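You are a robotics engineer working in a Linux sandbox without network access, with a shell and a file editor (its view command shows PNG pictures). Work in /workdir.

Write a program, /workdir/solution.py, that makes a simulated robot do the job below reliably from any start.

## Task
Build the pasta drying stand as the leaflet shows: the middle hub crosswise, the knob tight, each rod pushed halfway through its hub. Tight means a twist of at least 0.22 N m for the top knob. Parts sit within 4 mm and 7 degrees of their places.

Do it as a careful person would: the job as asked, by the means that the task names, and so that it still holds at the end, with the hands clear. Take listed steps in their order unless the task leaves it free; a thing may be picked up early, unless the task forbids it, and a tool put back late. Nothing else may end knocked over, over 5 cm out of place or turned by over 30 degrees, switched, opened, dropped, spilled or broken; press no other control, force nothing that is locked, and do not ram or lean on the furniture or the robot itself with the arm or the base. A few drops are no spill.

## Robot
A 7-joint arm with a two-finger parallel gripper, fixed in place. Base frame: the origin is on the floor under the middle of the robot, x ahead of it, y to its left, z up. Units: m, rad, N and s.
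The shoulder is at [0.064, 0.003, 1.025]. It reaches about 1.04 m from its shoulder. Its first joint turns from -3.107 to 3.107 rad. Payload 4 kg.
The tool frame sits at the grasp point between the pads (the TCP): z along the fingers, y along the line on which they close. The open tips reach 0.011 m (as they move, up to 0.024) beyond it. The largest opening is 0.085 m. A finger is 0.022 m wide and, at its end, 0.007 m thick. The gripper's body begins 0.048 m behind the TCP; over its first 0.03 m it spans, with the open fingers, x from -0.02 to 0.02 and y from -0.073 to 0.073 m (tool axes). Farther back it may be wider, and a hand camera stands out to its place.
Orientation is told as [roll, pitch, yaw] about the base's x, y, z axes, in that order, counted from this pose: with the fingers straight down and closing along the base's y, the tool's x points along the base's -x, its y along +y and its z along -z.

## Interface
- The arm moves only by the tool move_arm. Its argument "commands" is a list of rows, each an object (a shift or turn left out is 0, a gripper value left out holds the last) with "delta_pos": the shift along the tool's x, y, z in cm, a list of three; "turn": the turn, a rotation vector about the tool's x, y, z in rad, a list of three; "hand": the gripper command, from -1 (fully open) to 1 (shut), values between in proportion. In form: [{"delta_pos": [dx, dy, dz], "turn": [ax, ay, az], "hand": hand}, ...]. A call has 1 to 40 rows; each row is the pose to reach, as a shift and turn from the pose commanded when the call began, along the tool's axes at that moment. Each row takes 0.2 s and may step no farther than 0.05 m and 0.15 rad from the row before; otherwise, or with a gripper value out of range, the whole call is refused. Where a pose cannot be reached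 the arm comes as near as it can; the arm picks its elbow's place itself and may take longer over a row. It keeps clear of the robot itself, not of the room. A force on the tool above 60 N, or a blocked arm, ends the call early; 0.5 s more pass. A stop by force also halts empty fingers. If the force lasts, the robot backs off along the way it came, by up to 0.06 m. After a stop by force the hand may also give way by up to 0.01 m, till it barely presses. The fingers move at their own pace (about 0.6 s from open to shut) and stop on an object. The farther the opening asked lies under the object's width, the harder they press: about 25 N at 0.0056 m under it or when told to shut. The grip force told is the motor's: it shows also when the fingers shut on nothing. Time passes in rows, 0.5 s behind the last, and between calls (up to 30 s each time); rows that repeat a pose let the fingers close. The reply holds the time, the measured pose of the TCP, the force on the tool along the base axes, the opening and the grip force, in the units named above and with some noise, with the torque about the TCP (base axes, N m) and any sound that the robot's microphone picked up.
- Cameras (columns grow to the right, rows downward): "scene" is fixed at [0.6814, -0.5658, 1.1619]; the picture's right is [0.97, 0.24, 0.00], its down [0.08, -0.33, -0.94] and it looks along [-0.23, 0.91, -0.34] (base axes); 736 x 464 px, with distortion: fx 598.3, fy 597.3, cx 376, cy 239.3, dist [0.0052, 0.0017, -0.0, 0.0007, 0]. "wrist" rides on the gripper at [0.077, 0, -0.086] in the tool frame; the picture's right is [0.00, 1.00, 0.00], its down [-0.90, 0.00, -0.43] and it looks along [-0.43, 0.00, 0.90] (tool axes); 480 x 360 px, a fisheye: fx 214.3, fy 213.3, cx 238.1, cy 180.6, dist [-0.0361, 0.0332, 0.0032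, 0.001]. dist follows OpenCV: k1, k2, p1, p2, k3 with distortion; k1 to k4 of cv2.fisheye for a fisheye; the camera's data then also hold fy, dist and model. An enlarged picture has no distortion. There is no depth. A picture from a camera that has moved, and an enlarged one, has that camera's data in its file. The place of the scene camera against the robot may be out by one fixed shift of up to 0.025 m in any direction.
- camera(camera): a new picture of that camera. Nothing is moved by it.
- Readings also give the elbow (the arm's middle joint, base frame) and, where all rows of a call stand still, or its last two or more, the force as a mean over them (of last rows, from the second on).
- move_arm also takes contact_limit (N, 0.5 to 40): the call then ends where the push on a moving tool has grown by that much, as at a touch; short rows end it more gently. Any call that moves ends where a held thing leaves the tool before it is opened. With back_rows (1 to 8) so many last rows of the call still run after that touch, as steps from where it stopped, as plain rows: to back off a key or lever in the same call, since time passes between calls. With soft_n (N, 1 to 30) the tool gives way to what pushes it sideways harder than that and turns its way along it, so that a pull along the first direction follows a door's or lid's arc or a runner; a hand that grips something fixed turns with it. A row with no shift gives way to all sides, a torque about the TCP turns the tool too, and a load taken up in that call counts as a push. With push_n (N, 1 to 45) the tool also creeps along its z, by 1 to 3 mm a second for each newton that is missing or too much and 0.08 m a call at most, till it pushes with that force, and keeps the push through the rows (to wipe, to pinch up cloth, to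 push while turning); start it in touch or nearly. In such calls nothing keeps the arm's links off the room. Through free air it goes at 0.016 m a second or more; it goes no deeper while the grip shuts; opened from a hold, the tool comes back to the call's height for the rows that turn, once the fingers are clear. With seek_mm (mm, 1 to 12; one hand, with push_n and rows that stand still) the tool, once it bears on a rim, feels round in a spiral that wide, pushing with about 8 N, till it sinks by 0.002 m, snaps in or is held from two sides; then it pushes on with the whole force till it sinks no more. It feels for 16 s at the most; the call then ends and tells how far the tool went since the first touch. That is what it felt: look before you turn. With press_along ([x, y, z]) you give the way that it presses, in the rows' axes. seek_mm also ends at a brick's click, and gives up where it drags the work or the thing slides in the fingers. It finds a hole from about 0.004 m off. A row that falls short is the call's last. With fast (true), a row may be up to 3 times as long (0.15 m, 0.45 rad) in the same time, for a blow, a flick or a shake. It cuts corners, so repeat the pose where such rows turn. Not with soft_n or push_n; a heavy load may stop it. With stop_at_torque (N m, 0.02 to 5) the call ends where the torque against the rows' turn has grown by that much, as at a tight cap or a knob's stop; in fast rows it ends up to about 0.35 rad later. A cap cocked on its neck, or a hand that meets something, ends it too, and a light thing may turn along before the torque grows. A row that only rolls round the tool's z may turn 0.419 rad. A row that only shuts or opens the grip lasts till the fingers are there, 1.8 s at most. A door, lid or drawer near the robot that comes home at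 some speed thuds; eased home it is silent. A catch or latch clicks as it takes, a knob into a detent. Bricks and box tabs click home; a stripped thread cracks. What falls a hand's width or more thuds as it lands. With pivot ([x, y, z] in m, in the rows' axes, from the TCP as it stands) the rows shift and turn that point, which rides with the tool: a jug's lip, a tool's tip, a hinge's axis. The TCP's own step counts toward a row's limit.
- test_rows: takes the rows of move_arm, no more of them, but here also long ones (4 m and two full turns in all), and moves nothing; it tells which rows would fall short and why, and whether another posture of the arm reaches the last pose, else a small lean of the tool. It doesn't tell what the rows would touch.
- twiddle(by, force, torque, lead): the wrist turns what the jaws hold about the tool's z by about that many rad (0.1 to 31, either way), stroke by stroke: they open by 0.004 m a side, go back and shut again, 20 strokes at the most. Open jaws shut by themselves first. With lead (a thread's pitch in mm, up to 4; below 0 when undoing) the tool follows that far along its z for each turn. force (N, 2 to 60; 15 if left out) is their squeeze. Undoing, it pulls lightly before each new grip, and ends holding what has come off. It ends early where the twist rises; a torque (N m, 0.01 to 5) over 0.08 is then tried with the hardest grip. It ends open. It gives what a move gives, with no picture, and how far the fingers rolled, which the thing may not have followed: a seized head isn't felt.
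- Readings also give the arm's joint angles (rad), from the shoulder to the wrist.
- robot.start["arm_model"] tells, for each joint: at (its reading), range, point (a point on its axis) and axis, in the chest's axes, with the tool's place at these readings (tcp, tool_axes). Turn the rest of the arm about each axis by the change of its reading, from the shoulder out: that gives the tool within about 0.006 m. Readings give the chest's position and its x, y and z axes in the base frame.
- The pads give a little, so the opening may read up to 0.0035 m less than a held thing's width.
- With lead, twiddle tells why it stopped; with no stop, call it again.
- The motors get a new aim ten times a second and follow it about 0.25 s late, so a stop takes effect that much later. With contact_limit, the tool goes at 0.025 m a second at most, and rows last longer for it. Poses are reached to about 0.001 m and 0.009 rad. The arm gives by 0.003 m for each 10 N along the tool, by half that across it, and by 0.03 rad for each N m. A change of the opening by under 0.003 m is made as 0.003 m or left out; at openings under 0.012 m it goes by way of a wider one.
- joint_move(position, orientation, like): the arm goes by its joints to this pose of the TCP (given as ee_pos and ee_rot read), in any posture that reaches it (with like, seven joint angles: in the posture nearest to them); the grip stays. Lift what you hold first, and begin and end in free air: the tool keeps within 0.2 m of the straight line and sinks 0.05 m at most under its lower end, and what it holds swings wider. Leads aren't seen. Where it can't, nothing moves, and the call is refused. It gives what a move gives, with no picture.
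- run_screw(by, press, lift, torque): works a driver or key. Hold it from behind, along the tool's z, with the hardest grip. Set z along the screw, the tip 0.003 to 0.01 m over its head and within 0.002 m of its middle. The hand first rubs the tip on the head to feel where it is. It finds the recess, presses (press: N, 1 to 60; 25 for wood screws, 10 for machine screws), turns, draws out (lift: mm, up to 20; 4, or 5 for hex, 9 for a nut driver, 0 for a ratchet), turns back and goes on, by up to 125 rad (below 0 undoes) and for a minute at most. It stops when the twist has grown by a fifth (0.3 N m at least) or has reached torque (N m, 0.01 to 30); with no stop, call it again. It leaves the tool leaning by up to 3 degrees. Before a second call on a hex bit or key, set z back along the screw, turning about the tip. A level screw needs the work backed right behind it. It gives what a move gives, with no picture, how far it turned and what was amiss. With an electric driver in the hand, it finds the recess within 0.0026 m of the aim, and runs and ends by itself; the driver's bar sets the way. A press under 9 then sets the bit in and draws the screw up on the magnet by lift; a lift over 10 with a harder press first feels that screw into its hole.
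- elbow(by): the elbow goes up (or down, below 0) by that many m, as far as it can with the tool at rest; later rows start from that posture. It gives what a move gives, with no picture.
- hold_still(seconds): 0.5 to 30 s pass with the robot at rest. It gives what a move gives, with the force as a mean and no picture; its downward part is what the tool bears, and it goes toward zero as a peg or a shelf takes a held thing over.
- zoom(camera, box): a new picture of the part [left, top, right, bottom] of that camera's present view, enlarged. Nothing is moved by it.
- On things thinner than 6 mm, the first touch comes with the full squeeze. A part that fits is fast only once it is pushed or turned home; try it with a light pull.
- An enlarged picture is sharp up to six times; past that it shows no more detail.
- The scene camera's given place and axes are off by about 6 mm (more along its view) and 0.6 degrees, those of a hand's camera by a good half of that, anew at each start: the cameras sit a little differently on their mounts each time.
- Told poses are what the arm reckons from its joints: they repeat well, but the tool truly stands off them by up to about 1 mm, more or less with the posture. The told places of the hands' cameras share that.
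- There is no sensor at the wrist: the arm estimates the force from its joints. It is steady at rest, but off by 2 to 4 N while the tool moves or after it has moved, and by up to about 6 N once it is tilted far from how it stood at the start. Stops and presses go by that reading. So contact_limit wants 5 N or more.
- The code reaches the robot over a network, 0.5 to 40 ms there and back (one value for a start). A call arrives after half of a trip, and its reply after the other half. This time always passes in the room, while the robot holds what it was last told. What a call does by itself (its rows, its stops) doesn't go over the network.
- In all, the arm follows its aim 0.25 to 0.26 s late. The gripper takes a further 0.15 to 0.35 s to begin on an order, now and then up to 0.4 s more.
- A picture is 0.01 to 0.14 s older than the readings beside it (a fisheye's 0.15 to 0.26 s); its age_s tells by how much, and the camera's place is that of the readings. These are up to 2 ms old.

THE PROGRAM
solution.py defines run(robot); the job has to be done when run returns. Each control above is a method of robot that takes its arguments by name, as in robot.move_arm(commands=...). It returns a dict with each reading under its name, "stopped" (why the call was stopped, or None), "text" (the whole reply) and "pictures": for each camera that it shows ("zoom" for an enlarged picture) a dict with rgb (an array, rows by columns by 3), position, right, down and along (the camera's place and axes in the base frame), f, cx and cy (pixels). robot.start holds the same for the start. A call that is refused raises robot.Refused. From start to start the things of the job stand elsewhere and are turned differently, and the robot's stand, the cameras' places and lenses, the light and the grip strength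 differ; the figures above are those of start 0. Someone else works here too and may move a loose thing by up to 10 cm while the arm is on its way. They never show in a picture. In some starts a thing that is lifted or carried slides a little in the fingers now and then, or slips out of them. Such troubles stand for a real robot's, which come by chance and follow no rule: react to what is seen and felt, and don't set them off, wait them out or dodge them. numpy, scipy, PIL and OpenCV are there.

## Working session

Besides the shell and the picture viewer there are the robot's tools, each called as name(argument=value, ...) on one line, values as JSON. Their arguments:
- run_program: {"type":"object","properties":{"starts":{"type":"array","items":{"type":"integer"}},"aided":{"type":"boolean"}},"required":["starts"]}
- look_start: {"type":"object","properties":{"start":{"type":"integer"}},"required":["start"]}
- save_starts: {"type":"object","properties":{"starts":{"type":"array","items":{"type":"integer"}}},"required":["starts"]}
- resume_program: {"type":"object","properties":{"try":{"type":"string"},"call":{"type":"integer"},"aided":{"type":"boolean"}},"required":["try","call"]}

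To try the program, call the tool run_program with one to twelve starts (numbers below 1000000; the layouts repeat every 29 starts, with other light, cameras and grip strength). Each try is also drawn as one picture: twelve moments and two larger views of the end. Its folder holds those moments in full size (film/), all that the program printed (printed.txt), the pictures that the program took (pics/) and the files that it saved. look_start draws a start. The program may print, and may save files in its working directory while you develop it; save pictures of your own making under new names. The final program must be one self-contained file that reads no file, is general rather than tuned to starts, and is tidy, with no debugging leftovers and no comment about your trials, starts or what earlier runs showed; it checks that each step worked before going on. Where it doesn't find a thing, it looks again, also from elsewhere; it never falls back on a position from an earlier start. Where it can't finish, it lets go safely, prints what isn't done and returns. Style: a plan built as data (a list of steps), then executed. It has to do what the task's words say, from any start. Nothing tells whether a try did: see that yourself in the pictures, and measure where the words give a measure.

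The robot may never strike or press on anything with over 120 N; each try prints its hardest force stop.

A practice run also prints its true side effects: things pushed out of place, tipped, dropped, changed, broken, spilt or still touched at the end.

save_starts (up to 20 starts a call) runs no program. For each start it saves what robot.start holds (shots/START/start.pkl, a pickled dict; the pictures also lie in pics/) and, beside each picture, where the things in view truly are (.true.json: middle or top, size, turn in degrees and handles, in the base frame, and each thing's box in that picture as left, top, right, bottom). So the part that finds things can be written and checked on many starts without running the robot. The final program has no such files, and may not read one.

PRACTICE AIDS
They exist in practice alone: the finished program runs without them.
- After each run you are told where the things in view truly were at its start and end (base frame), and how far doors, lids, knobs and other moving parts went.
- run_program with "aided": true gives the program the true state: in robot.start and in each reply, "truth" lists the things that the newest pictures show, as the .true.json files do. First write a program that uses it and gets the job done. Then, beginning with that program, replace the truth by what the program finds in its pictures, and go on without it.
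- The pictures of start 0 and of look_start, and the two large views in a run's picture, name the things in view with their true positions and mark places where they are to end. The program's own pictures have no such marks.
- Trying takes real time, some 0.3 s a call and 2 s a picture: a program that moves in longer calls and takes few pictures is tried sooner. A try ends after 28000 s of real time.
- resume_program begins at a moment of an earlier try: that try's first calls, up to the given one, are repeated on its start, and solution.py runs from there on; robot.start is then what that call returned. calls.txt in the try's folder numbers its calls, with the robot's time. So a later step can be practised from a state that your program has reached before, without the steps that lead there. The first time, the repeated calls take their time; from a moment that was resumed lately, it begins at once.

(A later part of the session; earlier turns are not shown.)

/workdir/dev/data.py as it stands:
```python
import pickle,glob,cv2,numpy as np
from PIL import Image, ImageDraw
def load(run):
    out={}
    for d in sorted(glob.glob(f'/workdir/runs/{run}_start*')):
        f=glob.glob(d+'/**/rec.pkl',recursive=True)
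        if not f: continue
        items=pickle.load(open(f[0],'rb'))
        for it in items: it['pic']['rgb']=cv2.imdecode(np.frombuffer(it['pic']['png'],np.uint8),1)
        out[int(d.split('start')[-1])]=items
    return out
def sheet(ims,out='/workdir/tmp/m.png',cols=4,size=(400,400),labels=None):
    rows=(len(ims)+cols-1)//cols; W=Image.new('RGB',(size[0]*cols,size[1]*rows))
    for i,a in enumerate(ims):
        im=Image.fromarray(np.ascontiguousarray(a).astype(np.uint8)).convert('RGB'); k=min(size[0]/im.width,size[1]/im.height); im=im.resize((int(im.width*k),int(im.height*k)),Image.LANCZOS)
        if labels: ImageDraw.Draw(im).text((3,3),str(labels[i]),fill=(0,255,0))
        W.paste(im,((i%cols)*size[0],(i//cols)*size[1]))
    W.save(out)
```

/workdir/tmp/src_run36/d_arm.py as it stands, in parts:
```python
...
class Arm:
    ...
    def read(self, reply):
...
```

run_program(starts=[1028,1029,1030,1031,1032,1033,1034,1035,1036,1037,1038,1039], aided=false)

```text
start 1028: the program ran to its end; ended at 1060 s after 656 calls; force stops 0; side effects: none; picture: runs/038_start1028/film.png
truly, at the start (base frame, m): marble foot middle [0.417, 0.555, 0.89], turned -36.0 degrees; collar middle [0.231, 0.57, 0.77], turned 125.0 degrees; hub middle [0.108, 0.637, 0.766], turned -40.0 degrees; collar middle [0.268, 0.523, 0.77], turned -43.0 degrees; hub middle [0.207, 0.712, 0.766], turned 113.0 degrees; collar middle [0.242, 0.64, 0.77], turned -47.0 degrees; hub middle [0.239, 0.796, 0.766], turned 163.0 degrees; drying rod middle [0.509, 0.383, 0.771], turned -45.0 degrees; drying rod middle [0.535, 0.357, 0.771], turned -45.0 degrees; drying rod middle [0.561, 0.331, 0.771], turned -45.0 degrees; drying rod middle [0.587, 0.304,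 0.771], turned -45.0 degrees; drying rod middle [0.613, 0.278, 0.771], turned -45.0 degrees; drying rod middle [0.639, 0.252, 0.771], turned -45.0 degrees; top knob middle [0.256, 0.464, 0.769], turned 112.0 degrees
truly, at the end (base frame, m): marble foot middle [0.416, 0.555, 0.89], turned -36.0 degrees; collar middle [0.417, 0.555, 0.84], turned 54.0 degrees; hub middle [0.416, 0.555, 0.936], turned -126.0 degrees; collar middle [0.417, 0.555, 0.904], turned -36.0 degrees; hub middle [0.417, 0.555, 0.872], turned 144.0 degrees; collar middle [0.417, 0.556, 0.968], turned -36.0 degrees; hub middle [0.417, 0.556, 1.0], turned 143.0 degrees; drying rod middle [0.4, 0.565, 0.871], turned -36.0 degrees; drying rod middle [0.433, 0.542, 0.871], turned -36.0 degrees; drying rod middle [0.428, 0.572, 0.935], turned 54.0 degrees; drying rod middle [0.404, 0.54, 0.935], turned 54.0 degrees; drying rod middle [0.401, 0.568, 0.999], turned -36.0 degrees; drying rod middle [0.433, 0.543, 0.999], turned -37.0 degrees; top knob middle [0.416, 0.555, 1.031], turned 73.0 degrees
The stand is built.

start 1029: the program ran to its end; ended at 1203 s after 776 calls; force stops 0; side effects: none; picture: runs/038_start1029/film.png
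truly, at the start (base frame, m): marble foot middle [0.375, 0.433, 0.89], turned 137.0 degrees; collar middle [0.201, 0.499, 0.77], turned -19.0 degrees; hub middle [0.025, 0.53, 0.766], turned 45.0 degrees; collar middle [0.105, 0.543, 0.77], turned 129.0 degrees; hub middle [0.141, 0.626, 0.766], turned 133.0 degrees; collar middle [0.168, 0.558, 0.77], turned -64.0 degrees; hub middle [0.211, 0.722, 0.766], turned 155.0 degrees; drying rod middle [0.448, 0.309, 0.771], turned -45.0 degrees; drying rod middle [0.474, 0.283, 0.771], turned -45.0 degrees; drying rod middle [0.5, 0.257, 0.771], turned -45.0 degrees; drying rod middle [0.526, 0.231, 0.771], turned -45.0 degrees; drying rod middle [0.552, 0.204, 0.771], turned -45.0 degrees; drying rod middle [0.578, 0.178, 0.771], turned -45.0 degrees; top knob middle [-0.017, 0.593, 0.769], turned -96.0 degrees; pasta board middle [0.322, 0.435, 0.756], turned -45.0 degrees; pasta stand leaflet middle [0.505, 0.618, 0.873], turned -45.0 degrees
truly, at the end (base frame, m): marble foot middle [0.375, 0.433, 0.89], turned 137.0 degrees; collar middle [0.375, 0.433, 0.904], turned -44.0 degrees; hub middle [0.375, 0.433, 1.0], turned -43.0 degrees; collar middle [0.375, 0.433, 0.968], turned 137.0 degrees; hub middle [0.375, 0.433, 0.872], turned 138.0 degrees; collar middle [0.375, 0.433, 0.84], turned -44.0 degrees; hub middle [0.376, 0.433, 0.936], turned 47.0 degrees; drying rod middle [0.36, 0.446, 0.871], turned -42.0 degrees; drying rod middle [0.389, 0.419, 0.871], turned -42.0 degrees; drying rod middle [0.389, 0.448, 0.935], turned 46.0 degrees; drying rod middle [0.362, 0.419, 0.935], turned 47.0 degrees; drying rod middle [0.39, 0.419, 0.999], turned -44.0 degrees; drying rod middle [0.361, 0.447, 0.999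], turned -42.0 degrees; top knob middle [0.375, 0.433, 1.031], turned -144.0 degrees; pasta board middle [0.322, 0.435, 0.756], turned -45.0 degrees
put the lowest hub on the post: the part slipped out of the fingers
put the middle hub on the post, crosswise: the part slipped out of the fingers
put the third collar on the post: the part slipped out of the fingers
The stand is built.

start 1030: the program ran to its end; ended at 2739 s after 2716 calls; force stops 0; side effects: none; picture: runs/038_start1030/film.png
truly, at the start (base frame, m): marble foot middle [0.438, 0.39, 0.89], turned 125.0 degrees; collar middle [0.398, 0.196, 0.77], turned 169.0 degrees; hub middle [0.164, 0.437, 0.766], turned -40.0 degrees; collar middle [0.266, 0.28, 0.77], turned -96.0 degrees; hub middle [0.227, 0.501, 0.766], turned -46.0 degrees; collar middle [0.21, 0.619, 0.77], turned -127.0 degrees; hub middle [0.319, 0.643, 0.766], turned -63.0 degrees; drying rod middle [0.565, 0.183, 0.771], turned -45.0 degrees; drying rod middle [0.591, 0.157, 0.771], turned -45.0 degrees; drying rod middle [0.617, 0.131, 0.771], turned -45.0 degrees; drying rod middle [0.643, 0.104, 0.771], turned -45.0 degrees; drying rod middle [0.669, 0.078, 0.771], turned -45.0 degrees; drying rod middle [0.695, 0.052, 0.771], turned -45.0 degrees; top knob middle [0.343, 0.242, 0.769], turned 135.0 degrees; pasta board middle [0.439, 0.309, 0.756], turned -45.0 degrees
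truly, at the end (base frame, m): marble foot middle [0.438, 0.39, 0.89], turned 125.0 degrees; collar middle [0.437, 0.39, 0.84], turned -145.0 degrees; hub middle [0.438, 0.39, 0.872], turned -145.0 degrees; collar middle [0.438, 0.39, 0.904], turned -55.0 degrees; hub middle [0.437, 0.39, 0.936], turned -56.0 degrees; collar middle [0.21, 0.619, 0.77], turned -127.0 degrees; hub middle [0.319, 0.643, 0.766], turned -63.0 degrees; drying rod middle [0.565, 0.183, 0.771], turned -45.0 degrees; drying rod middle [0.591, 0.157, 0.771], turned -45.0 degrees; drying rod middle [0.617, 0.131, 0.771], turned -45.0 degrees; drying rod middle [0.643, 0.104, 0.771], turned -45.0 degrees; drying rod middle [0.669, 0.078, 0.771], turned -45.0 degrees; drying rod middle [0.695, 0.052, 0.771], turned -45.0 degrees; top knob middle [0.343, 0.242, 0.769], turned 135.0 degrees; pasta board middle [0.439, 0.309, 0.756], turned -45.0 degrees
put the third collar on the post: no collar can be taken
put the third collar on the post: no collar can be taken
put the third collar on the post: no collar can be taken
put the third collar on the post: no collar can be taken
put the third collar on the post: no collar can be taken
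put the third collar on the post: no collar can be taken
put the third collar on the post: no collar can be taken
put the third collar on the post: no collar can be taken
put the third collar on the post: no collar can be taken
put the third collar on the post: no collar can be taken
put the third collar on the post: no collar can be taken
put the third collar on the post: no collar can be taken
Not done: put the third collar on the post; put the top hub on the post; screw the knob on, tight; push the first rod of the lowest hub halfway through; push the second rod of the lowest hub halfway through; push the first rod of the middle hub halfway through; push the second rod of the middle hub halfway through; push the first rod of the top hub halfway through; push the second rod of the top hub halfway through; see that the first rod of the lowest hub has stayed put; see that the second rod of the lowest hub has stayed put; see that the first rod of the middle hub has stayed put; see that the second rod of the middle hub has stayed put; see that the first rod of the top hub has stayed put; see that the second rod of the top hub has stayed put

start 1031: the program ran to its end; ended at 1200 s after 785 calls; force stops 0; side effects: none; picture: runs/038_start1031/film.png
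truly, at the start (base frame, m): marble foot middle [0.405, 0.432, 0.89], turned 116.0 degrees; collar middle [0.315, 0.589, 0.77], turned 69.0 degrees; hub middle [0.102, 0.571, 0.766], turned -40.0 degrees; collar middle [0.277, 0.68, 0.77], turned 127.0 degrees; hub middle [0.166, 0.635, 0.766], turned -46.0 degrees; collar middle [0.272, 0.734, 0.77], turned -33.0 degrees; hub middle [0.172, 0.726, 0.766], turned -81.0 degrees; drying rod middle [0.502, 0.316, 0.771], turned -45.0 degrees; drying rod middle [0.528, 0.29, 0.771], turned -45.0 degrees; drying rod middle [0.554, 0.263, 0.771], turned -45.0 degrees; drying rod middle [0.58, 0.237, 0.771], turned -45.0 degrees; drying rod middle [0.607, 0.211, 0.771], turned -45.0 degrees; drying rod middle [0.633, 0.184, 0.771], turned -45.0 degrees; top knob middle [0.31, 0.297, 0.769], turned -177.0 degrees; pasta board middle [0.377, 0.443, 0.756], turned -45.0 degrees
truly, at the end (base frame, m): marble foot middle [0.406, 0.432, 0.89], turned 116.0 degrees; collar middle [0.406, 0.432, 0.84], turned 25.0 degrees; hub middle [0.405, 0.432, 0.872], turned -64.0 degrees; collar middle [0.405, 0.433, 0.904], turned 114.0 degrees; hub middle [0.405, 0.433, 0.936], turned -154.0 degrees; collar middle [0.405, 0.432, 0.968], turned -64.0 degrees; hub middle [0.406, 0.432, 1.0], turned -64.0 degrees; drying rod middle [0.397, 0.45, 0.871], turned -64.0 degrees; drying rod middle [0.413, 0.414, 0.871], turned -65.0 degrees; drying rod middle [0.423, 0.441, 0.935], turned 26.0 degrees; drying rod middle [0.388, 0.424, 0.935], turned 26.0 degrees; drying rod middle [0.396, 0.45, 0.999], turned -63.0 degrees; drying rod middle [0.414, 0.414, 0.999], turned -65.0 degrees; top knob middle [0.406, 0.432, 1.031], turned 165.0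 degrees; pasta board middle [0.377, 0.443, 0.756], turned -45.0 degrees
see that the first rod of the middle hub has stayed put: the hand did not get where it should
The stand is built.

start 1032: the program ran to its end; ended at 6170 s after 3807 calls; force stops 0; side effects: none; picture: runs/038_start1032/film.png
truly, at the start (base frame, m): marble foot middle [0.559, 0.339, 0.89], turned 142.0 degrees; collar middle [0.352, 0.276, 0.77], turned -16.0 degrees; hub middle [0.228, 0.445, 0.766], turned -40.0 degrees; collar middle [0.459, 0.453, 0.77], turned 9.0 degrees; hub middle [0.291, 0.509, 0.766], turned -46.0 degrees; collar middle [0.441, 0.552, 0.77], turned -58.0 degrees; hub middle [0.317, 0.605, 0.766], turned -72.0 degrees; drying rod middle [0.631, 0.194, 0.771], turned -45.0 degrees; drying rod middle [0.657, 0.168, 0.771], turned -45.0 degrees; drying rod middle [0.684, 0.142, 0.771], turned -45.0 degrees; drying rod middle [0.71, 0.116, 0.771], turned -45.0 degrees; drying rod middle [0.736, 0.09, 0.771], turned -45.0 degrees; drying rod middle [0.763, 0.064, 0.771], turned -45.0 degrees; top knob middle [0.319, 0.379, 0.769], turned 118.0 degrees; pasta board middle [0.504, 0.319, 0.756], turned -45.0 degrees
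truly, at the end (base frame, m): marble foot middle [0.556, 0.342, 0.89], turned 139.0 degrees; collar middle [0.556, 0.342, 0.84], turned -41.0 degrees; hub middle [0.556, 0.342, 0.872], turned 139.0 degrees; collar middle [0.556, 0.342, 0.904], turned -41.0 degrees; hub middle [0.556, 0.342, 0.936], turned 49.0 degrees; collar middle [0.556, 0.343, 0.968], turned -41.0 degrees; hub middle [0.556, 0.342, 1.0], turned 139.0 degrees; drying rod middle [0.571, 0.329, 0.871], turned -41.0 degrees; drying rod middle [0.541, 0.355, 0.871], turned -43.0 degrees; drying rod middle [0.544, 0.327, 0.935], turned -132.0 degrees; drying rod middle [0.569, 0.356, 0.935], turned -131.0 degrees; drying rod middle [0.572, 0.329, 0.999], turned -41.0 degrees; drying rod middle [0.49, 0.281, 0.862], turned -39.0 degrees; top knob middle [0.556, 0.342, 1.031], turned 88.0 degrees; pasta board middle [0.504, 0.319, 0.756], turned -45.0 degrees
put the top hub on the post: the part slipped out of the fingers
push the second rod of the top hub halfway through: the rod cannot be gripped
push the second rod of the top hub halfway through: no rod can be taken
push the second rod of the top hub halfway through: no rod can be taken
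push the second rod of the top hub halfway through: no rod can be taken
push the second rod of the top hub halfway through: no rod can be taken
push the second rod of the top hub halfway through: no rod can be taken
push the second rod of the top hub halfway through: no rod can be taken
push the second rod of the top hub halfway through: no rod can be taken
push the second rod of the top hub halfway through: no rod can be taken
push the second rod of the top hub halfway through: no rod can be taken
push the second rod of the top hub halfway through: no rod can be taken
push the second rod of the top hub halfway through: no rod can be taken
Not done: push the second rod of the top hub halfway through; see that the first rod of the lowest hub has stayed put; see that the second rod of the lowest hub has stayed put; see that the first rod of the middle hub has stayed put; see that the second rod of the middle hub has stayed put; see that the first rod of the top hub has stayed put; see that the second rod of the top hub has stayed put

start 1033: the program ran to its end; ended at 1131 s after 715 calls; force stops 0; side effects: none; picture: runs/038_start1033/film.png
truly, at the start (base frame, m): marble foot middle [0.455, 0.448, 0.89], turned -154.0 degrees; collar middle [0.314, 0.563, 0.77], turned -81.0 degrees; hub middle [0.152, 0.598, 0.766], turned -40.0 degrees; collar middle [0.284, 0.711, 0.77], turned -102.0 degrees; hub middle [0.216, 0.661, 0.766], turned -46.0 degrees; collar middle [0.156, 0.711, 0.77], turned 100.0 degrees; hub middle [0.262, 0.815, 0.766], turned 121.0 degrees; drying rod middle [0.554, 0.344, 0.771], turned -45.0 degrees; drying rod middle [0.58, 0.318, 0.771], turned -45.0 degrees; drying rod middle [0.606, 0.292, 0.771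], turned -45.0 degrees; drying rod middle [0.632, 0.266, 0.771], turned -45.0 degrees; drying rod middle [0.658, 0.24, 0.771], turned -45.0 degrees; drying rod middle [0.684, 0.214, 0.771], turned -45.0 degrees; top knob middle [0.285, 0.411, 0.769], turned 34.0 degrees; pasta board middle [0.428, 0.47, 0.756], turned -45.0 degrees; pasta stand leaflet middle [0.611, 0.653, 0.873], turned -45.0 degrees
truly, at the end (base frame, m): marble foot middle [0.455, 0.448, 0.89], turned -154.0 degrees; collar middle [0.455, 0.449, 0.84], turned -65.0 degrees; hub middle [0.456, 0.448, 0.936], turned 28.0 degrees; collar middle [0.455, 0.448, 0.904], turned -154.0 degrees; hub middle [0.456, 0.448, 0.872], turned -65.0 degrees; collar middle [0.455, 0.448, 0.968], turned 115.0 degrees; hub middle [0.455, 0.448, 1.0], turned 115.0 degrees; drying rod middle [0.447, 0.467, 0.871], turned -64.0 degrees; drying rod middle [0.464, 0.43, 0.871], turned -64.0 degrees; drying rod middle [0.438, 0.439, 0.935], turned 29.0 degrees; drying rod middle [0.473, 0.458, 0.935], turned 29.0 degrees; drying rod middle [0.447, 0.467, 0.999], turned -65.0 degrees; drying rod middle [0.464, 0.43, 0.999], turned -65.0 degrees; top knob middle [0.455, 0.448, 1.031], turned 6.0 degrees
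The stand is built.

start 1034: the program ran to its end; ended at 1104 s after 701 calls; force stops 0; side effects: none; picture: runs/038_start1034/film.png
truly, at the start (base frame, m): marble foot middle [0.496, 0.315, 0.89], turned 147.0 degrees; collar middle [0.496, 0.497, 0.77], turned 168.0 degrees; hub middle [0.146, 0.476, 0.766], turned 165.0 degrees; collar middle [0.323, 0.301, 0.77], turned -135.0 degrees; hub middle [0.353, 0.614, 0.766], turned -80.0 degrees; collar middle [0.24, 0.668, 0.77], turned 146.0 degrees; hub middle [0.288, 0.704, 0.766], turned -46.0 degrees; drying rod middle [0.589, 0.238, 0.771], turned -45.0 degrees; drying rod middle [0.615, 0.212, 0.771], turned -45.0 degrees; drying rod middle [0.641, 0.186, 0.771], turned -45.0 degrees; drying rod middle [0.668, 0.16, 0.771], turned -45.0 degrees; drying rod middle [0.694, 0.134, 0.771], turned -45.0 degrees; drying rod middle [0.72, 0.107, 0.771], turned -45.0 degrees; top knob middle [0.275, 0.35, 0.769], turned 163.0 degrees
truly, at the end (base frame, m): marble foot middle [0.496, 0.315, 0.89], turned 147.0 degrees; collar middle [0.496, 0.314, 0.84], turned 147.0 degrees; hub middle [0.496, 0.314, 0.872], turned 144.0 degrees; collar middle [0.496, 0.315, 0.904], turned -123.0 degrees; hub middle [0.496, 0.315, 0.936], turned -123.0 degrees; collar middle [0.495, 0.315, 0.968], turned 147.0 degrees; hub middle [0.496, 0.315, 1.0], turned 146.0 degrees; drying rod middle [0.48, 0.326, 0.871], turned -36.0 degrees; drying rod middle [0.512, 0.303, 0.871], turned -36.0 degrees; drying rod middle [0.507, 0.331, 0.935], turned -123.0 degrees; drying rod middle [0.486, 0.298, 0.935], turned -123.0 degrees; drying rod middle [0.512, 0.304, 0.999], turned -33.0 degrees;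 drying rod middle [0.479, 0.327, 0.999], turned -33.0 degrees; top knob middle [0.496, 0.315, 1.031], turned 130.0 degrees; pasta board middle [0.463, 0.364, 0.756], turned -45.0 degrees
push the first rod of the top hub halfway through: the rod has slid too far in the fingers
The stand is built.

start 1035: the program ran to its end; ended at 1143 s after 717 calls; force stops 0; side effects: none; picture: runs/038_start1035/film.png
truly, at the start (base frame, m): marble foot middle [0.373, 0.431, 0.89], turned 101.0 degrees; collar middle [0.263, 0.277, 0.77], turned -29.0 degrees; hub middle [0.046, 0.562, 0.766], turned -40.0 degrees; collar middle [0.064, 0.67, 0.77], turned 132.0 degrees; hub middle [0.11, 0.626, 0.766], turned -46.0 degrees; collar middle [0.186, 0.752, 0.77], turned 169.0 degrees; hub middle [0.233, 0.694, 0.766], turned 40.0 degrees; drying rod middle [0.448, 0.309, 0.771], turned -45.0 degrees; drying rod middle [0.474, 0.283, 0.771], turned -45.0 degrees; drying rod middle [0.5, 0.257, 0.771], turned -45.0 degrees; drying rod middle [0.526, 0.231, 0.771], turned -45.0 degrees; drying rod middle [0.552, 0.204, 0.771], turned -45.0 degrees; drying rod middle [0.578, 0.178, 0.771], turned -45.0 degrees; top knob middle [0.165, 0.419, 0.769], turned -125.0 degrees; pasta board middle [0.322, 0.435, 0.756], turned -45.0 degrees
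truly, at the end (base frame, m): marble foot middle [0.373, 0.431, 0.89], turned 101.0 degrees; collar middle [0.372, 0.43, 0.84], turned 11.0 degrees; hub middle [0.373, 0.431, 1.0], turned -79.0 degrees; collar middle [0.373, 0.43, 0.968], turned 100.0 degrees; hub middle [0.373, 0.431, 0.936], turned -170.0 degrees; collar middle [0.373, 0.431, 0.904], turned 101.0 degrees; hub middle [0.373, 0.431, 0.872], turned 101.0 degrees; drying rod middle [0.369, 0.451, 0.871], turned -78.0 degrees; drying rod middle [0.376, 0.411, 0.871], turned -79.0 degrees; drying rod middle [0.393, 0.434, 0.935], turned 9.0 degrees; drying rod middle [0.353, 0.427, 0.935], turned 10.0 degrees; drying rod middle [0.369, 0.45, 0.999], turned -79.0 degrees; drying rod middle [0.375, 0.411, 0.999], turned -80.0 degrees; top knob middle [0.373, 0.431, 1.031], turned -178.0 degrees; pasta board middle [0.322, 0.435, 0.756], turned -45.0 degrees
The stand is built.

start 1036: the program ran to its end; ended at 1147 s after 765 calls; force stops 0; side effects: none; picture: runs/038_start1036/film.png
truly, at the start (base frame, m): marble foot middle [0.376, 0.48, 0.89], turned 127.0 degrees; collar middle [0.221, 0.8, 0.77], turned -67.0 degrees; hub middle [0.098, 0.574, 0.766], turned -40.0 degrees; collar middle [0.208, 0.574, 0.77], turned 50.0 degrees; hub middle [0.162, 0.638, 0.766], turned -46.0 degrees; collar middle [0.033, 0.633, 0.77], turned -165.0 degrees; hub middle [0.223, 0.675, 0.766], turned -86.0 degrees; drying rod middle [0.498, 0.318, 0.771], turned -45.0 degrees; drying rod middle [0.524, 0.292, 0.771], turned -45.0 degrees; drying rod middle [0.55, 0.266, 0.771], turned -45.0 degrees; drying rod middle [0.576, 0.239, 0.771], turned -45.0 degrees; drying rod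 middle [0.602, 0.213, 0.771], turned -45.0 degrees; drying rod middle [0.628, 0.187, 0.771], turned -45.0 degrees; top knob middle [0.191, 0.478, 0.769], turned -106.0 degrees; pasta board middle [0.373, 0.445, 0.756], turned -45.0 degrees
truly, at the end (base frame, m): marble foot middle [0.376, 0.48, 0.89], turned 127.0 degrees; collar middle [0.377, 0.48, 0.968], turned -53.0 degrees; hub middle [0.376, 0.481, 0.872], turned -54.0 degrees; collar middle [0.376, 0.48, 0.84], turned 36.0 degrees; hub middle [0.376, 0.48, 1.0], turned -53.0 degrees; collar middle [0.376, 0.48, 0.904], turned 126.0 degrees; hub middle [0.376, 0.48, 0.936], turned -143.0 degrees; drying rod middle [0.364, 0.496, 0.871], turned -53.0 degrees; drying rod middle [0.387, 0.465, 0.871], turned -54.0 degrees; drying rod middle [0.393, 0.492, 0.935], turned 37.0 degrees; drying rod middle [0.361, 0.468, 0.935], turned 37.0 degrees; drying rod middle [0.363, 0.495, 0.999], turned -53.0 degrees; drying rod middle [0.388, 0.464, 0.999], turned -53.0 degrees; top knob middle [0.376, 0.48, 1.031], turned -163.0 degrees; pasta board middle [0.373, 0.445, 0.756], turned -45.0 degrees
The stand is built.

start 1037: the program ran to its end; ended at 1083 s after 681 calls; force stops 0; side effects: none; picture: runs/038_start1037/film.png
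truly, at the start (base frame, m): marble foot middle [0.397, 0.387, 0.89], turned -136.0 degrees; collar middle [0.235, 0.327, 0.77], turned 27.0 degrees; hub middle [0.144, 0.45, 0.766], turned -118.0 degrees; collar middle [0.376, 0.631, 0.758], turned 162.0 degrees; hub middle [0.334, 0.562, 0.766], turned 80.0 degrees; collar middle [0.26, 0.595, 0.77], turned -129.0 degrees; hub middle [0.31, 0.661, 0.766], turned 86.0 degrees; drying rod middle [0.554, 0.203, 0.771], turned -45.0 degrees; drying rod middle [0.58, 0.177, 0.771], turned -45.0 degrees; drying rod middle [0.606, 0.151, 0.771], turned -45.0 degrees; drying rod middle [0.632, 0.124, 0.771], turned -45.0 degrees; drying rod middle [0.658, 0.098, 0.771], turned -45.0 degrees; drying rod middle [0.684, 0.072, 0.771], turned -45.0 degrees; top knob middle [0.366, 0.211, 0.769], turned -179.0 degrees; pasta board middle [0.428, 0.329, 0.756], turned -45.0 degrees
truly, at the end (base frame, m): marble foot middle [0.397, 0.387, 0.89], turned -136.0 degrees; collar middle [0.397, 0.387, 0.84], turned 45.0 degrees; hub middle [0.397, 0.387, 1.0], turned -46.0 degrees; collar middle [0.397, 0.387, 0.968], turned 133.0 degrees; hub middle [0.397, 0.387, 0.872], turned 132.0 degrees; collar middle [0.396, 0.386, 0.904], turned -137.0 degrees; hub middle [0.397, 0.386, 0.936], turned 43.0 degrees; drying rod middle [0.382, 0.401, 0.871], turned -48.0 degrees; drying rod middle [0.409, 0.371, 0.871], turned -48.0 degrees; drying rod middle [0.411, 0.4, 0.935], turned 43.0 degrees; drying rod middle [0.382, 0.373, 0.935], turned 43.0 degrees; drying rod middle [0.381, 0.4, 0.999], turned -47.0 degrees; drying rod middle [0.41, 0.371, 0.999], turned -47.0 degrees; top knob middle [0.397, 0.387, 1.031], turned 132.0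 degrees; pasta board middle [0.428, 0.329, 0.756], turned -45.0 degrees
The stand is built.

start 1038: the program ran to its end; ended at 1091 s after 698 calls; force stops 0; side effects: none; picture: runs/038_start1038/film.png
truly, at the start (base frame, m): marble foot middle [0.486, 0.433, 0.89], turned 141.0 degrees; collar middle [0.316, 0.374, 0.77], turned -66.0 degrees; hub middle [0.223, 0.527, 0.766], turned -40.0 degrees; collar middle [0.43, 0.57, 0.77], turned -15.0 degrees; hub middle [0.286, 0.59, 0.766], turned -46.0 degrees; collar middle [0.376, 0.584, 0.77], turned 173.0 degrees; hub middle [0.339, 0.699, 0.766], turned 138.0 degrees; drying rod middle [0.624, 0.274, 0.771], turned -45.0 degrees; drying rod middle [0.651, 0.247, 0.771], turned -45.0 degrees; drying rod middle [0.677, 0.221, 0.771], turned -45.0 degrees; drying rod middle [0.703, 0.195, 0.771], turned -45.0 degrees; drying rod middle [0.729, 0.169, 0.771], turned -45.0 degrees; drying rod middle [0.755, 0.143, 0.771], turned -45.0 degrees; top knob middle [0.455, 0.248, 0.769], turned -121.0 degrees; pasta board middle [0.499, 0.4, 0.756], turned -45.0 degrees
truly, at the end (base frame, m): marble foot middle [0.486, 0.433, 0.89], turned 141.0 degrees; collar middle [0.486, 0.433, 0.84], turned -129.0 degrees; hub middle [0.486, 0.434, 0.872], turned 141.0 degrees; collar middle [0.486, 0.433, 0.904], turned -39.0 degrees; hub middle [0.486, 0.434, 0.936], turned 53.0 degrees; collar middle [0.486, 0.433, 0.968], turned 141.0 degrees; hub middle [0.486, 0.434, 1.0], turned 140.0 degrees; drying rod middle [0.502, 0.421, 0.871], turned -39.0 degrees; drying rod middle [0.471, 0.446, 0.871], turned -39.0 degrees; drying rod middle [0.474, 0.417, 0.935], turned -127.0 degrees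; drying rod middle [0.498, 0.449, 0.935], turned -127.0 degrees; drying rod middle [0.471, 0.446, 0.999], turned -39.0 degrees; drying rod middle [0.501, 0.42, 0.999], turned -40.0 degrees; top knob middle [0.486, 0.433, 1.031], turned -144.0 degrees
put the middle hub on the post, crosswise: the fingers did not close on the part
The stand is built.

start 1039: the program ran to its end; ended at 1272 s after 849 calls; force stops 0; side effects: none; picture: runs/038_start1039/film.png
truly, at the start (base frame, m): marble foot middle [0.499, 0.371, 0.89], turned 112.0 degrees; collar middle [0.321, 0.704, 0.77], turned -109.0 degrees; hub middle [0.168, 0.469, 0.766], turned 97.0 degrees; collar middle [0.235, 0.396, 0.77], turned -91.0 degrees; hub middle [0.251, 0.555, 0.766], turned -46.0 degrees; collar middle [0.278, 0.359, 0.77], turned -154.0 degrees; hub middle [0.365, 0.648, 0.766], turned 88.0 degrees; drying rod middle [0.589, 0.238, 0.771], turned -45.0 degrees; drying rod middle [0.615, 0.212, 0.771], turned -45.0 degrees; drying rod middle [0.641, 0.186, 0.771], turned -45.0 degrees; drying rod middle [0.668, 0.16, 0.771], turned -45.0 degrees; drying rod middle [0.694, 0.134, 0.771], turned -45.0 degrees; drying rod middle [0.72, 0.107, 0.771], turned -45.0 degrees; top knob middle [0.339, 0.301, 0.769], turned 32.0 degrees; pasta board middle [0.463, 0.364, 0.756], turned -45.0 degrees
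truly, at the end (base frame, m): marble foot middle [0.499, 0.371, 0.89], turned 111.0 degrees; collar middle [0.499, 0.37, 0.968], turned -159.0 degrees; hub middle [0.499, 0.37, 1.0], turned 111.0 degrees; collar middle [0.5, 0.371, 0.904], turned -69.0 degrees; hub middle [0.499, 0.371, 0.872], turned -69.0 degrees; collar middle [0.499, 0.37, 0.84], turned -159.0 degrees; hub middle [0.499, 0.37, 0.936], turned 24.0 degrees; drying rod middle [0.492, 0.389, 0.871], turned -69.0 degrees; drying rod middle [0.505, 0.351, 0.871], turned -70.0 degrees; drying rod middle [0.517, 0.378, 0.935], turned 24.0 degrees; drying rod middle [0.481, 0.363, 0.935], turned 24.0 degrees; drying rod middle [0.491, 0.389, 0.999], turned -68.0 degrees; drying rod middle [0.506, 0.352, 0.999], turned -70.0 degrees; top knob middle [0.499, 0.371, 1.031], turned -10.0 degrees; pasta board middle [0.463, 0.364, 0.756], turned -45.0 degrees
put the middle hub on the post, crosswise: the part slipped out of the fingers
put the top hub on the post: the fingers did not close on the part
push the first rod of the top hub halfway through: the rod has slid too far in the fingers
The stand is built.
```

View /workdir/runs/038_start1030/film.png

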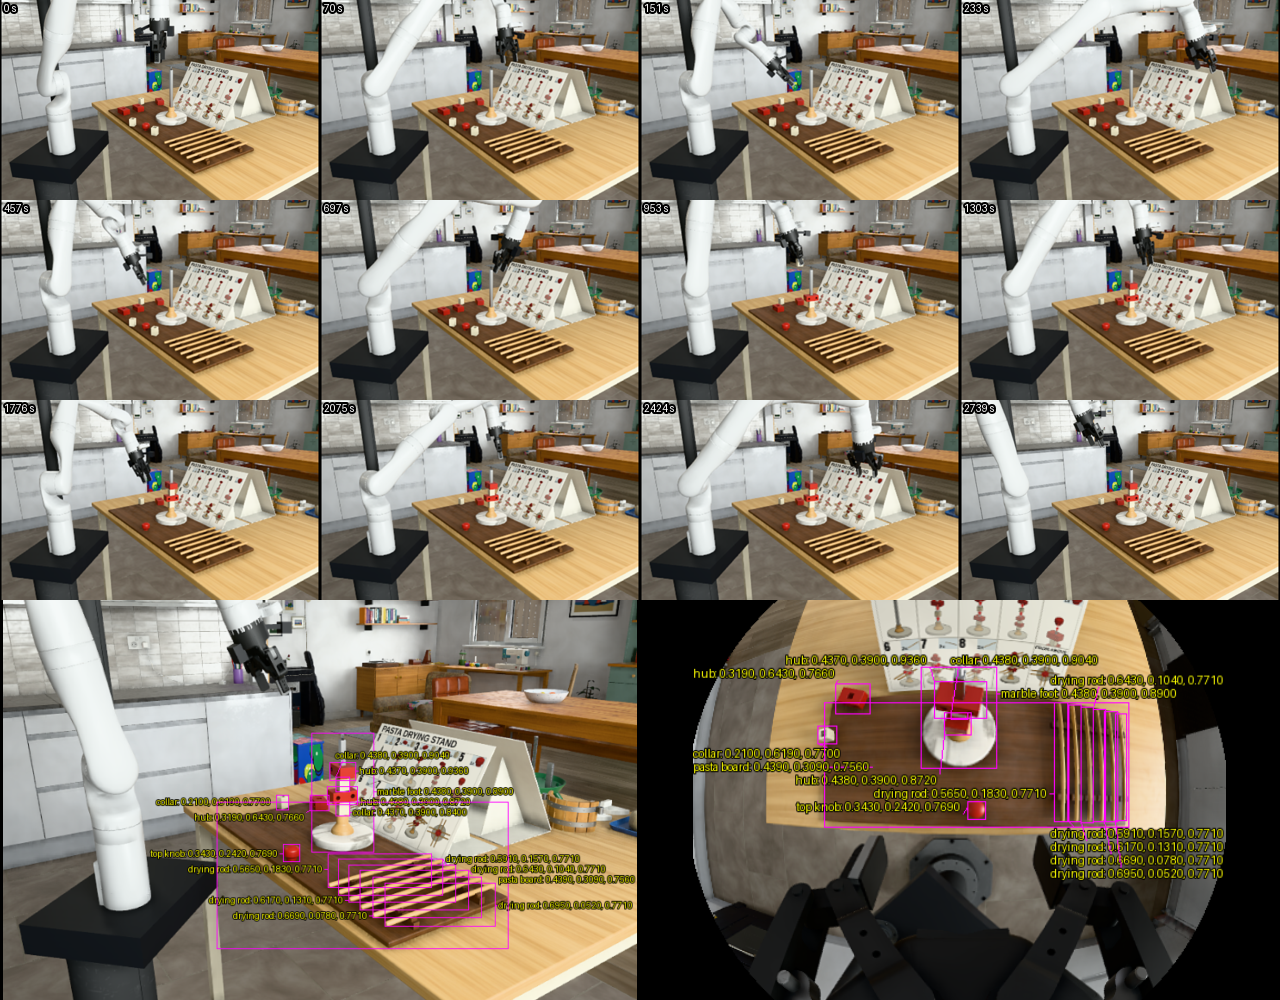

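View /workdir/runs/038_start1032/film.png

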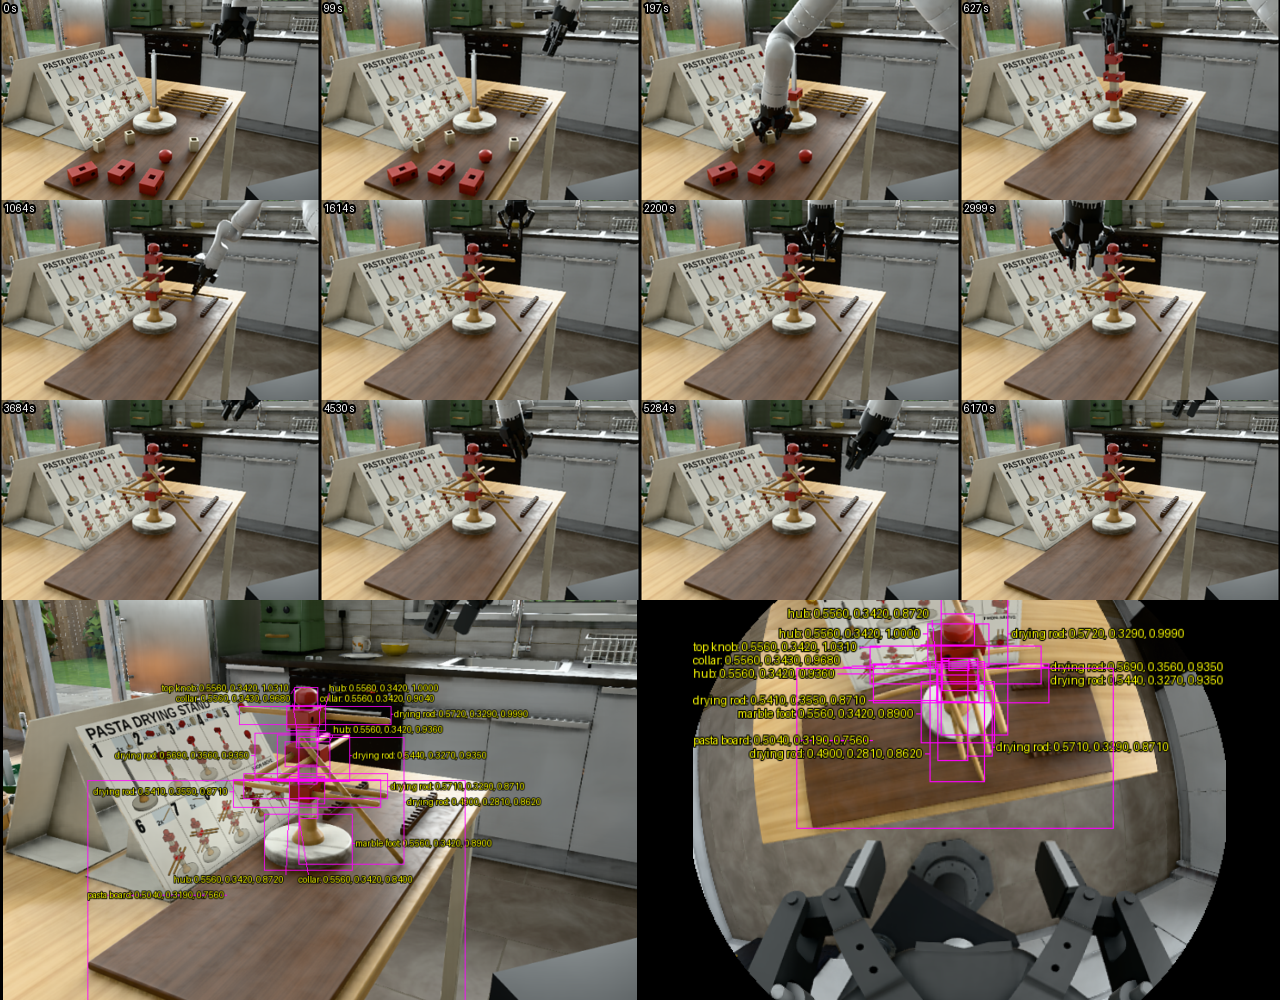

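```bash
cd /workdir && ls runs/038_start1030/pics | wc -l && ls runs/038_start1032/pics | wc -l; ls runs/038_start1030/pics | head -8; df -h . | tail -1
```

```text
3926
4182
000_scene.json
000_scene.png
000_wrist.json
000_wrist.png
005_wrist.json
005_wrist.png
006_zoom.json
006_zoom.png
/dev/vda        252G   13G   69G  16% /
```

```bash
cd /workdir && cat dev/lib.py | head -60; cat runs/038_start1030/pics/006_zoom.json; echo; awk '$2>1050 && $2<1200' runs/038_start1032/calls.txt | awk '{printf "%s:%s:%s ", $1,int($2),substr($4,1,2)}'
```

```text
import sys,glob; sys.path.insert(0,'/workdir/dev')
from data import *
import time
exec(''.join(open(f).read() for f in sorted(glob.glob('/workdir/src/[a-z]_*.py'))))
np.set_printoptions(precision=2,suppress=True,linewidth=200)
MOUNT0=frame((0.077,0,-0.086),Rotation.from_matrix(np.array([[0,1,0],[-.9028,0,-.43],[-.43,0,.9028]]).T).as_matrix())
def mkview(it,mount=MOUNT0,told='tcp'):
    p=it['pic']
    tool=it['place'] if told=='tcp' else frame(p['position'],Rotation.from_matrix(np.c_[p['right'],p['down'],p['along']]).as_matrix())@inverse(MOUNT0)
    return View(p,tool,mount,it['width'])
def draw(view,things,others=(),k=1):
    im=cv2.resize(np.clip(view.rgb,0,255).astype(np.uint8),None,fx=k,fy=k,interpolation=cv2.INTER_CUBIC)
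    for t in things:
        o=Outline(t,view,others)
        if len(o.points)==0: continue
        o.match(2)
        for p,w,d in zip(o.pixels,o.weights,o.offsets):
            cv2.circle(im,tuple(np.round(((p+.5)*k-.5)*16).astype(int).tolist()),16,(0,255,0) if w>.3 and abs(d)<1.2 else (0,0,255),-1,cv2.LINE_AA,4)
    return im
NAMES={'marble foot':'foot','collar':'collar','hub':'hub','top knob':'knob','drying rod':'rod'}
def true_things(truth,kind=None):
    out=[]
    for t in truth:
        k=NAMES.get(t['name'])
        if k is None or (kind and k!=kind): continue
        c=np.array(t['centre'],float); R=Rotation.from_euler('ZX',[t['yaw'],t['tilt']],degrees=True).as_matrix()
        if k=='foot': c[2]-=0.138
        out.append(Thing(k,frame(c,R)))
    return out

def views(run):
    V=pickle.load(open(glob.glob(f'/workdir/runs/{run}/views.pkl')[0],'rb'))
    for it in V: it['pic']['rgb']=cv2.imdecode(np.frombuffer(it['pic']['png'],np.uint8),1)
    return V
def vw(it,k=-1): return View(it['pic'],it['place'],it['fits'][k]['mount'] if it['fits'] else it['mount'],it['width'])
def things_of(f): return Thing(f['kind'],f['place'].copy()),[Thing(k,p) for k,p in f['others']]
def show(V,ids,k=-1,cols=4,size=(400,400),raw=False):
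    ims=[];lab=[]
    for i in ids:
        i,kk=(i if isinstance(i,tuple) else (i,k)); it=V[i]; v=vw(it,kk)
        if it['fits'] and not raw: t,o=things_of(it['fits'][kk]); ims.append(draw(v,[t],o)); lab.append('v%d %s %.2f'%(i,t.kind,it['fits'][kk]['score']))
        else: ims.append(it['pic']['rgb']); lab.append('v%d'%i)
    sheet(ims,cols=cols,size=size,labels=lab)

def rebuild(run,V,i,k=-1):
    """A Job whose room is as at view i."""
    n=int(run.split('start')[1])%29
    class R:
        class Refused(Exception): pass
        start=pickle.load(open(f'/workdir/shots/{n}/start.pkl','rb'))
    job=Job(R); room=job.room; job.arm.place=V[i]['place']; job.arm.pose=job.arm.pose_of(V[i]['place']); job.arm.width=V[i]['width']
    t,o=things_of(V[i]['fits'][k])
    room.foot=next(x for x in o if x.kind=='foot'); room.leaflet=next((x for x in o if x.kind=='leaflet'),None)
    on=lambda x: norm((x.position-room.foot.position)[:2])<0.03 and x.position[2]>0.82
    room.stack=[x for x in o if x.kind in('collar','hub','knob') and on(x)]
    room.rods={j:x for j,x in enumerate(o) if x.kind=='rod' and on(x)}
    room.loose=[x for x in o if x.kind in COUNT and not on(x)]
    room.board=[things_of(f)[0] for it in V for f in it['fits'] if f['kind']=='board'][-1]; room.tops=[room.board,Thing('table',room.board.place)]
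    T=json.load(open(f'/workdir/shots/{n}/pics/000_scene.true.json'))['things']
    room.rack=[rod_frame(x.position,toward(np.pi/4)) for x in true_things(T,'rod')]
{"position": [0.3343, 0.2808, 1.2583], "right": [0.7163, -0.6978, 0.0043], "down": [-0.6978, -0.7163, 0.0055], "along": [-0.0007, -0.0069, -1.0], "f": 644.1, "cx": 248.1, "cy": 520.9, "age_s": 0.182}
645:1050:ho 646:1050:zo 647:1052:mo 648:1053:mo 649:1055:mo 650:1056:mo 651:1058:mo 652:1059:ho 653:1059:zo 654:1059:zo 655:1061:mo 656:1064:mo 657:1065:mo 658:1067:mo 659:1068:mo 660:1070:mo 661:1071:mo 662:1073:mo 663:1074:ho 664:1074:zo 665:1074:zo 666:1074:zo 667:1081:mo 668:1082:ho 669:1082:zo 670:1082:zo 671:1087:mo 672:1088:mo 673:1089:mo 674:1090:mo 675:1091:ho 676:1092:mo 677:1093:mo 678:1095:mo 679:1096:ho 680:1096:zo 681:1096:zo 682:1096:zo 683:1102:mo 684:1103:ho 685:1103:zo 686:1103:zo 687:1108:mo 688:1109:mo 689:1110:mo 690:1111:mo 691:1112:mo 692:1113:mo 693:1114:ho 694:1114:zo 695:1116:mo 696:1117:ho 697:1117:zo 698:1119:mo 699:1120:ho 700:1120:zo 701:1121:mo 702:1123:mo 703:1124:mo 704:1126:mo 705:1127:ho 706:1127:zo 707:1129:mo 708:1130:mo 709:1131:ho 710:1131:zo 711:1135:mo 712:1136:ho 713:1136:zo 714:1139:mo 715:1140:mo 716:1141:ho 717:1141:ca 718:1143:zo 719:1146:zo 720:1148:zo 721:1150:zo 722:1151:zo 723:1153:zo 724:1155:zo 725:1156:zo 726:1158:zo 727:1161:mo 728:1162:mo 729:1163:ho 730:1163:zo 731:1165:mo 732:1168:mo 733:1169:ho 734:1169:zo 735:1172:mo 736:1173:mo 737:1174:ho 738:1174:zo 739:1177:jo 740:1179:mo 741:1180:el 742:1183:jo 743:1185:mo 744:1186:ho 745:1186:zo 746:1189:jo 747:1191:mo 748:1192:mo 749:1194:jo 750:1196:mo 751:1197:mo 752:1198:ho 753:1198:ca 
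```

```bash
cd /workdir && cat > tmp/p1.py <<'EOF'
exec(open('/workdir/dev/lib.py').read())
import sys
run=sys.argv[1]; ids=sys.argv[2:]
ims=[];lab=[]
for i in ids:
    f=glob.glob(f'/workdir/runs/{run}/pics/{int(i):03d}_*.png')[0]
    ims.append(cv2.imread(f)[...,::-1].copy()); lab.append(i)
sheet(ims,cols=4,size=(400,300),labels=lab)
EOF
python3 tmp/p1.py 038_start1032 664 665 666 669 670 680 681 682 685 686 694 697 700 706 710 713
```

```text
Traceback (most recent call last):
  File "/workdir/tmp/p1.py", line 6, in <module>
    f=glob.glob(f'/workdir/runs/{run}/pics/{int(i):03d}_*.png')[0]
      ~~~~~~~~~~~~~~~~~~~~~~~~~~~~~~~~~~~~~~~~~~~~~~~~~~~~~~~~~^^^
IndexError: list index out of range
```

View /workdir/tmp/m.png

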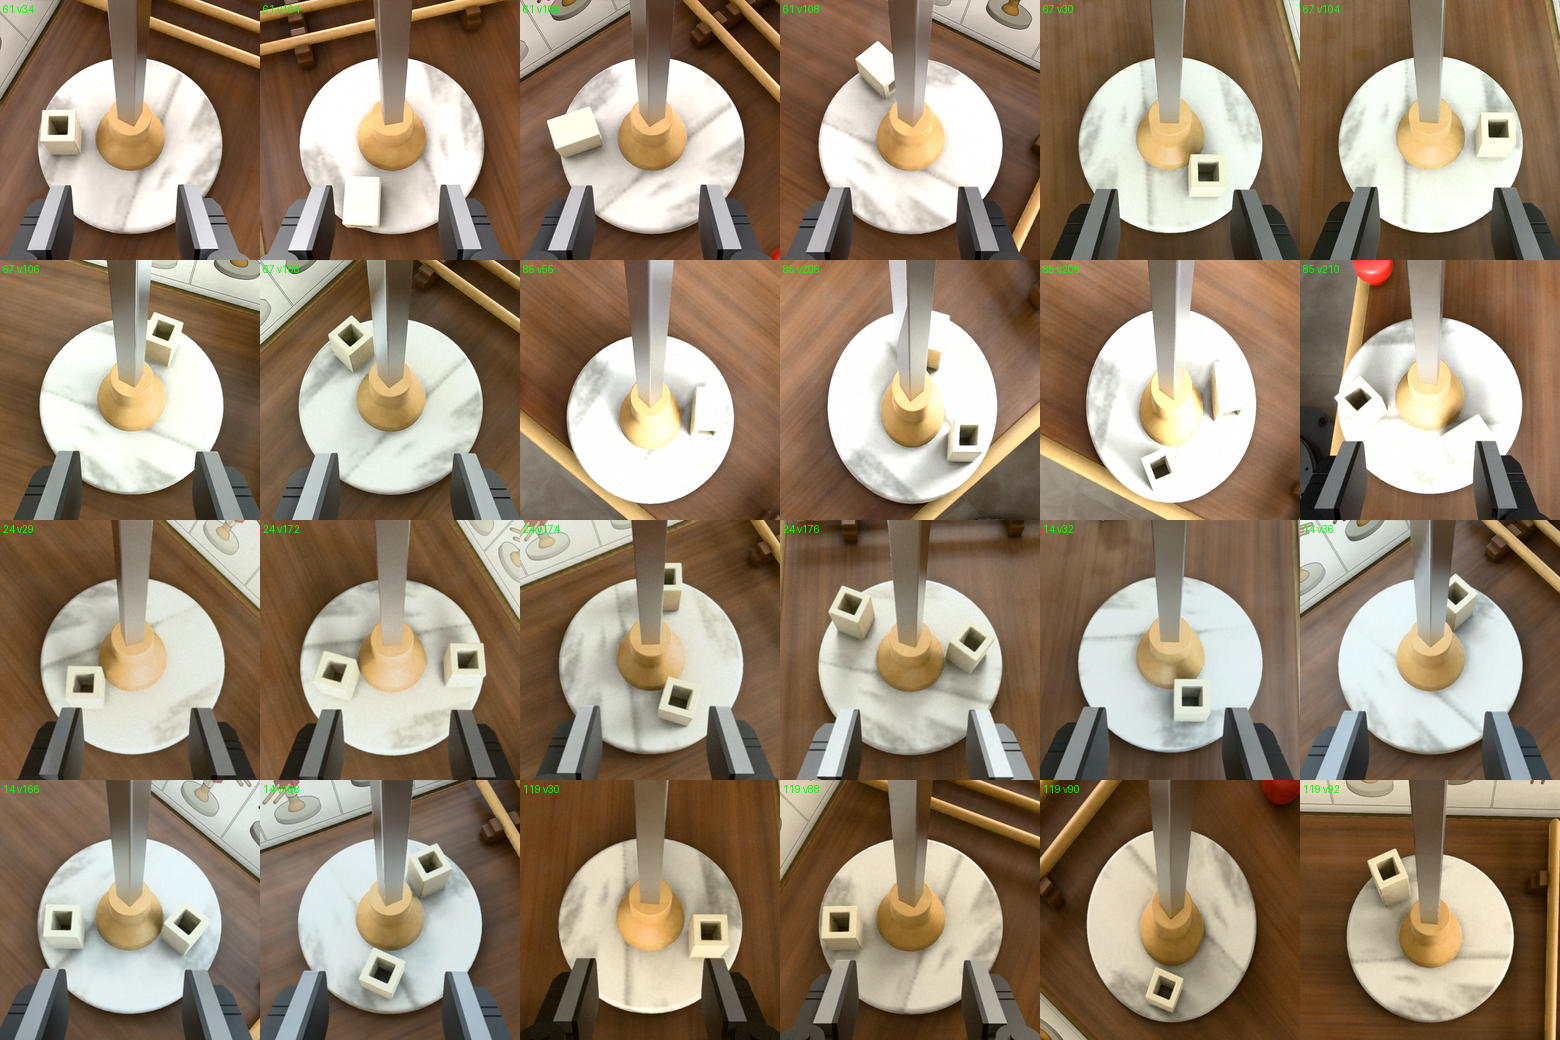

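```bash
cd /workdir && ls runs/038_start1032/pics/*.png | xargs -n1 basename | sort -n | awk -F_ '$1>640 && $1<725' | tr '\n' ' '
```

```text
644_zoom.png 645_zoom.png 656_zoom.png 657_zoom.png 658_zoom.png 661_zoom.png 662_zoom.png 671_zoom.png 674_zoom.png 677_zoom.png 683_zoom.png 684_zoom.png 692_zoom.png 695_zoom.png 699_zoom.png 706_zoom.png 707_zoom.png 718_zoom.png 719_zoom.png 720_zoom.png 723_zoom.png 724_zoom.png 
```

```bash
cd /workdir && cat > tmp/p1.py <<'EOF'
exec(open('/workdir/dev/lib.py').read())
import sys,os
def picmap(run):
    calls=[l.split() for l in open(f'/workdir/runs/{run}/calls.txt') if l[0].isdigit()]
    pc=[int(c[0]) for c in calls if c[3] in('zoom','camera')]
    fs=sorted(glob.glob(f'/workdir/runs/{run}/pics/*.png'),key=lambda f:int(os.path.basename(f).split('_')[0]))[2:]
    assert len(pc)==len(fs),(len(pc),len(fs))
    return dict(zip(pc,fs))
if __name__=='__main__':
    run=sys.argv[1]; M=picmap(run); ims=[];lab=[]
    for i in sys.argv[2:]:
        ims.append(cv2.imread(M[int(i)])[...,::-1].copy()); lab.append(i)
    sheet(ims,cols=4,size=(400,260),labels=lab)
EOF
python3 tmp/p1.py 038_start1032 664 665 666 669 670 680 681 682 685 686 694 697 700 706 710 713
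```

```text
(no output)
```

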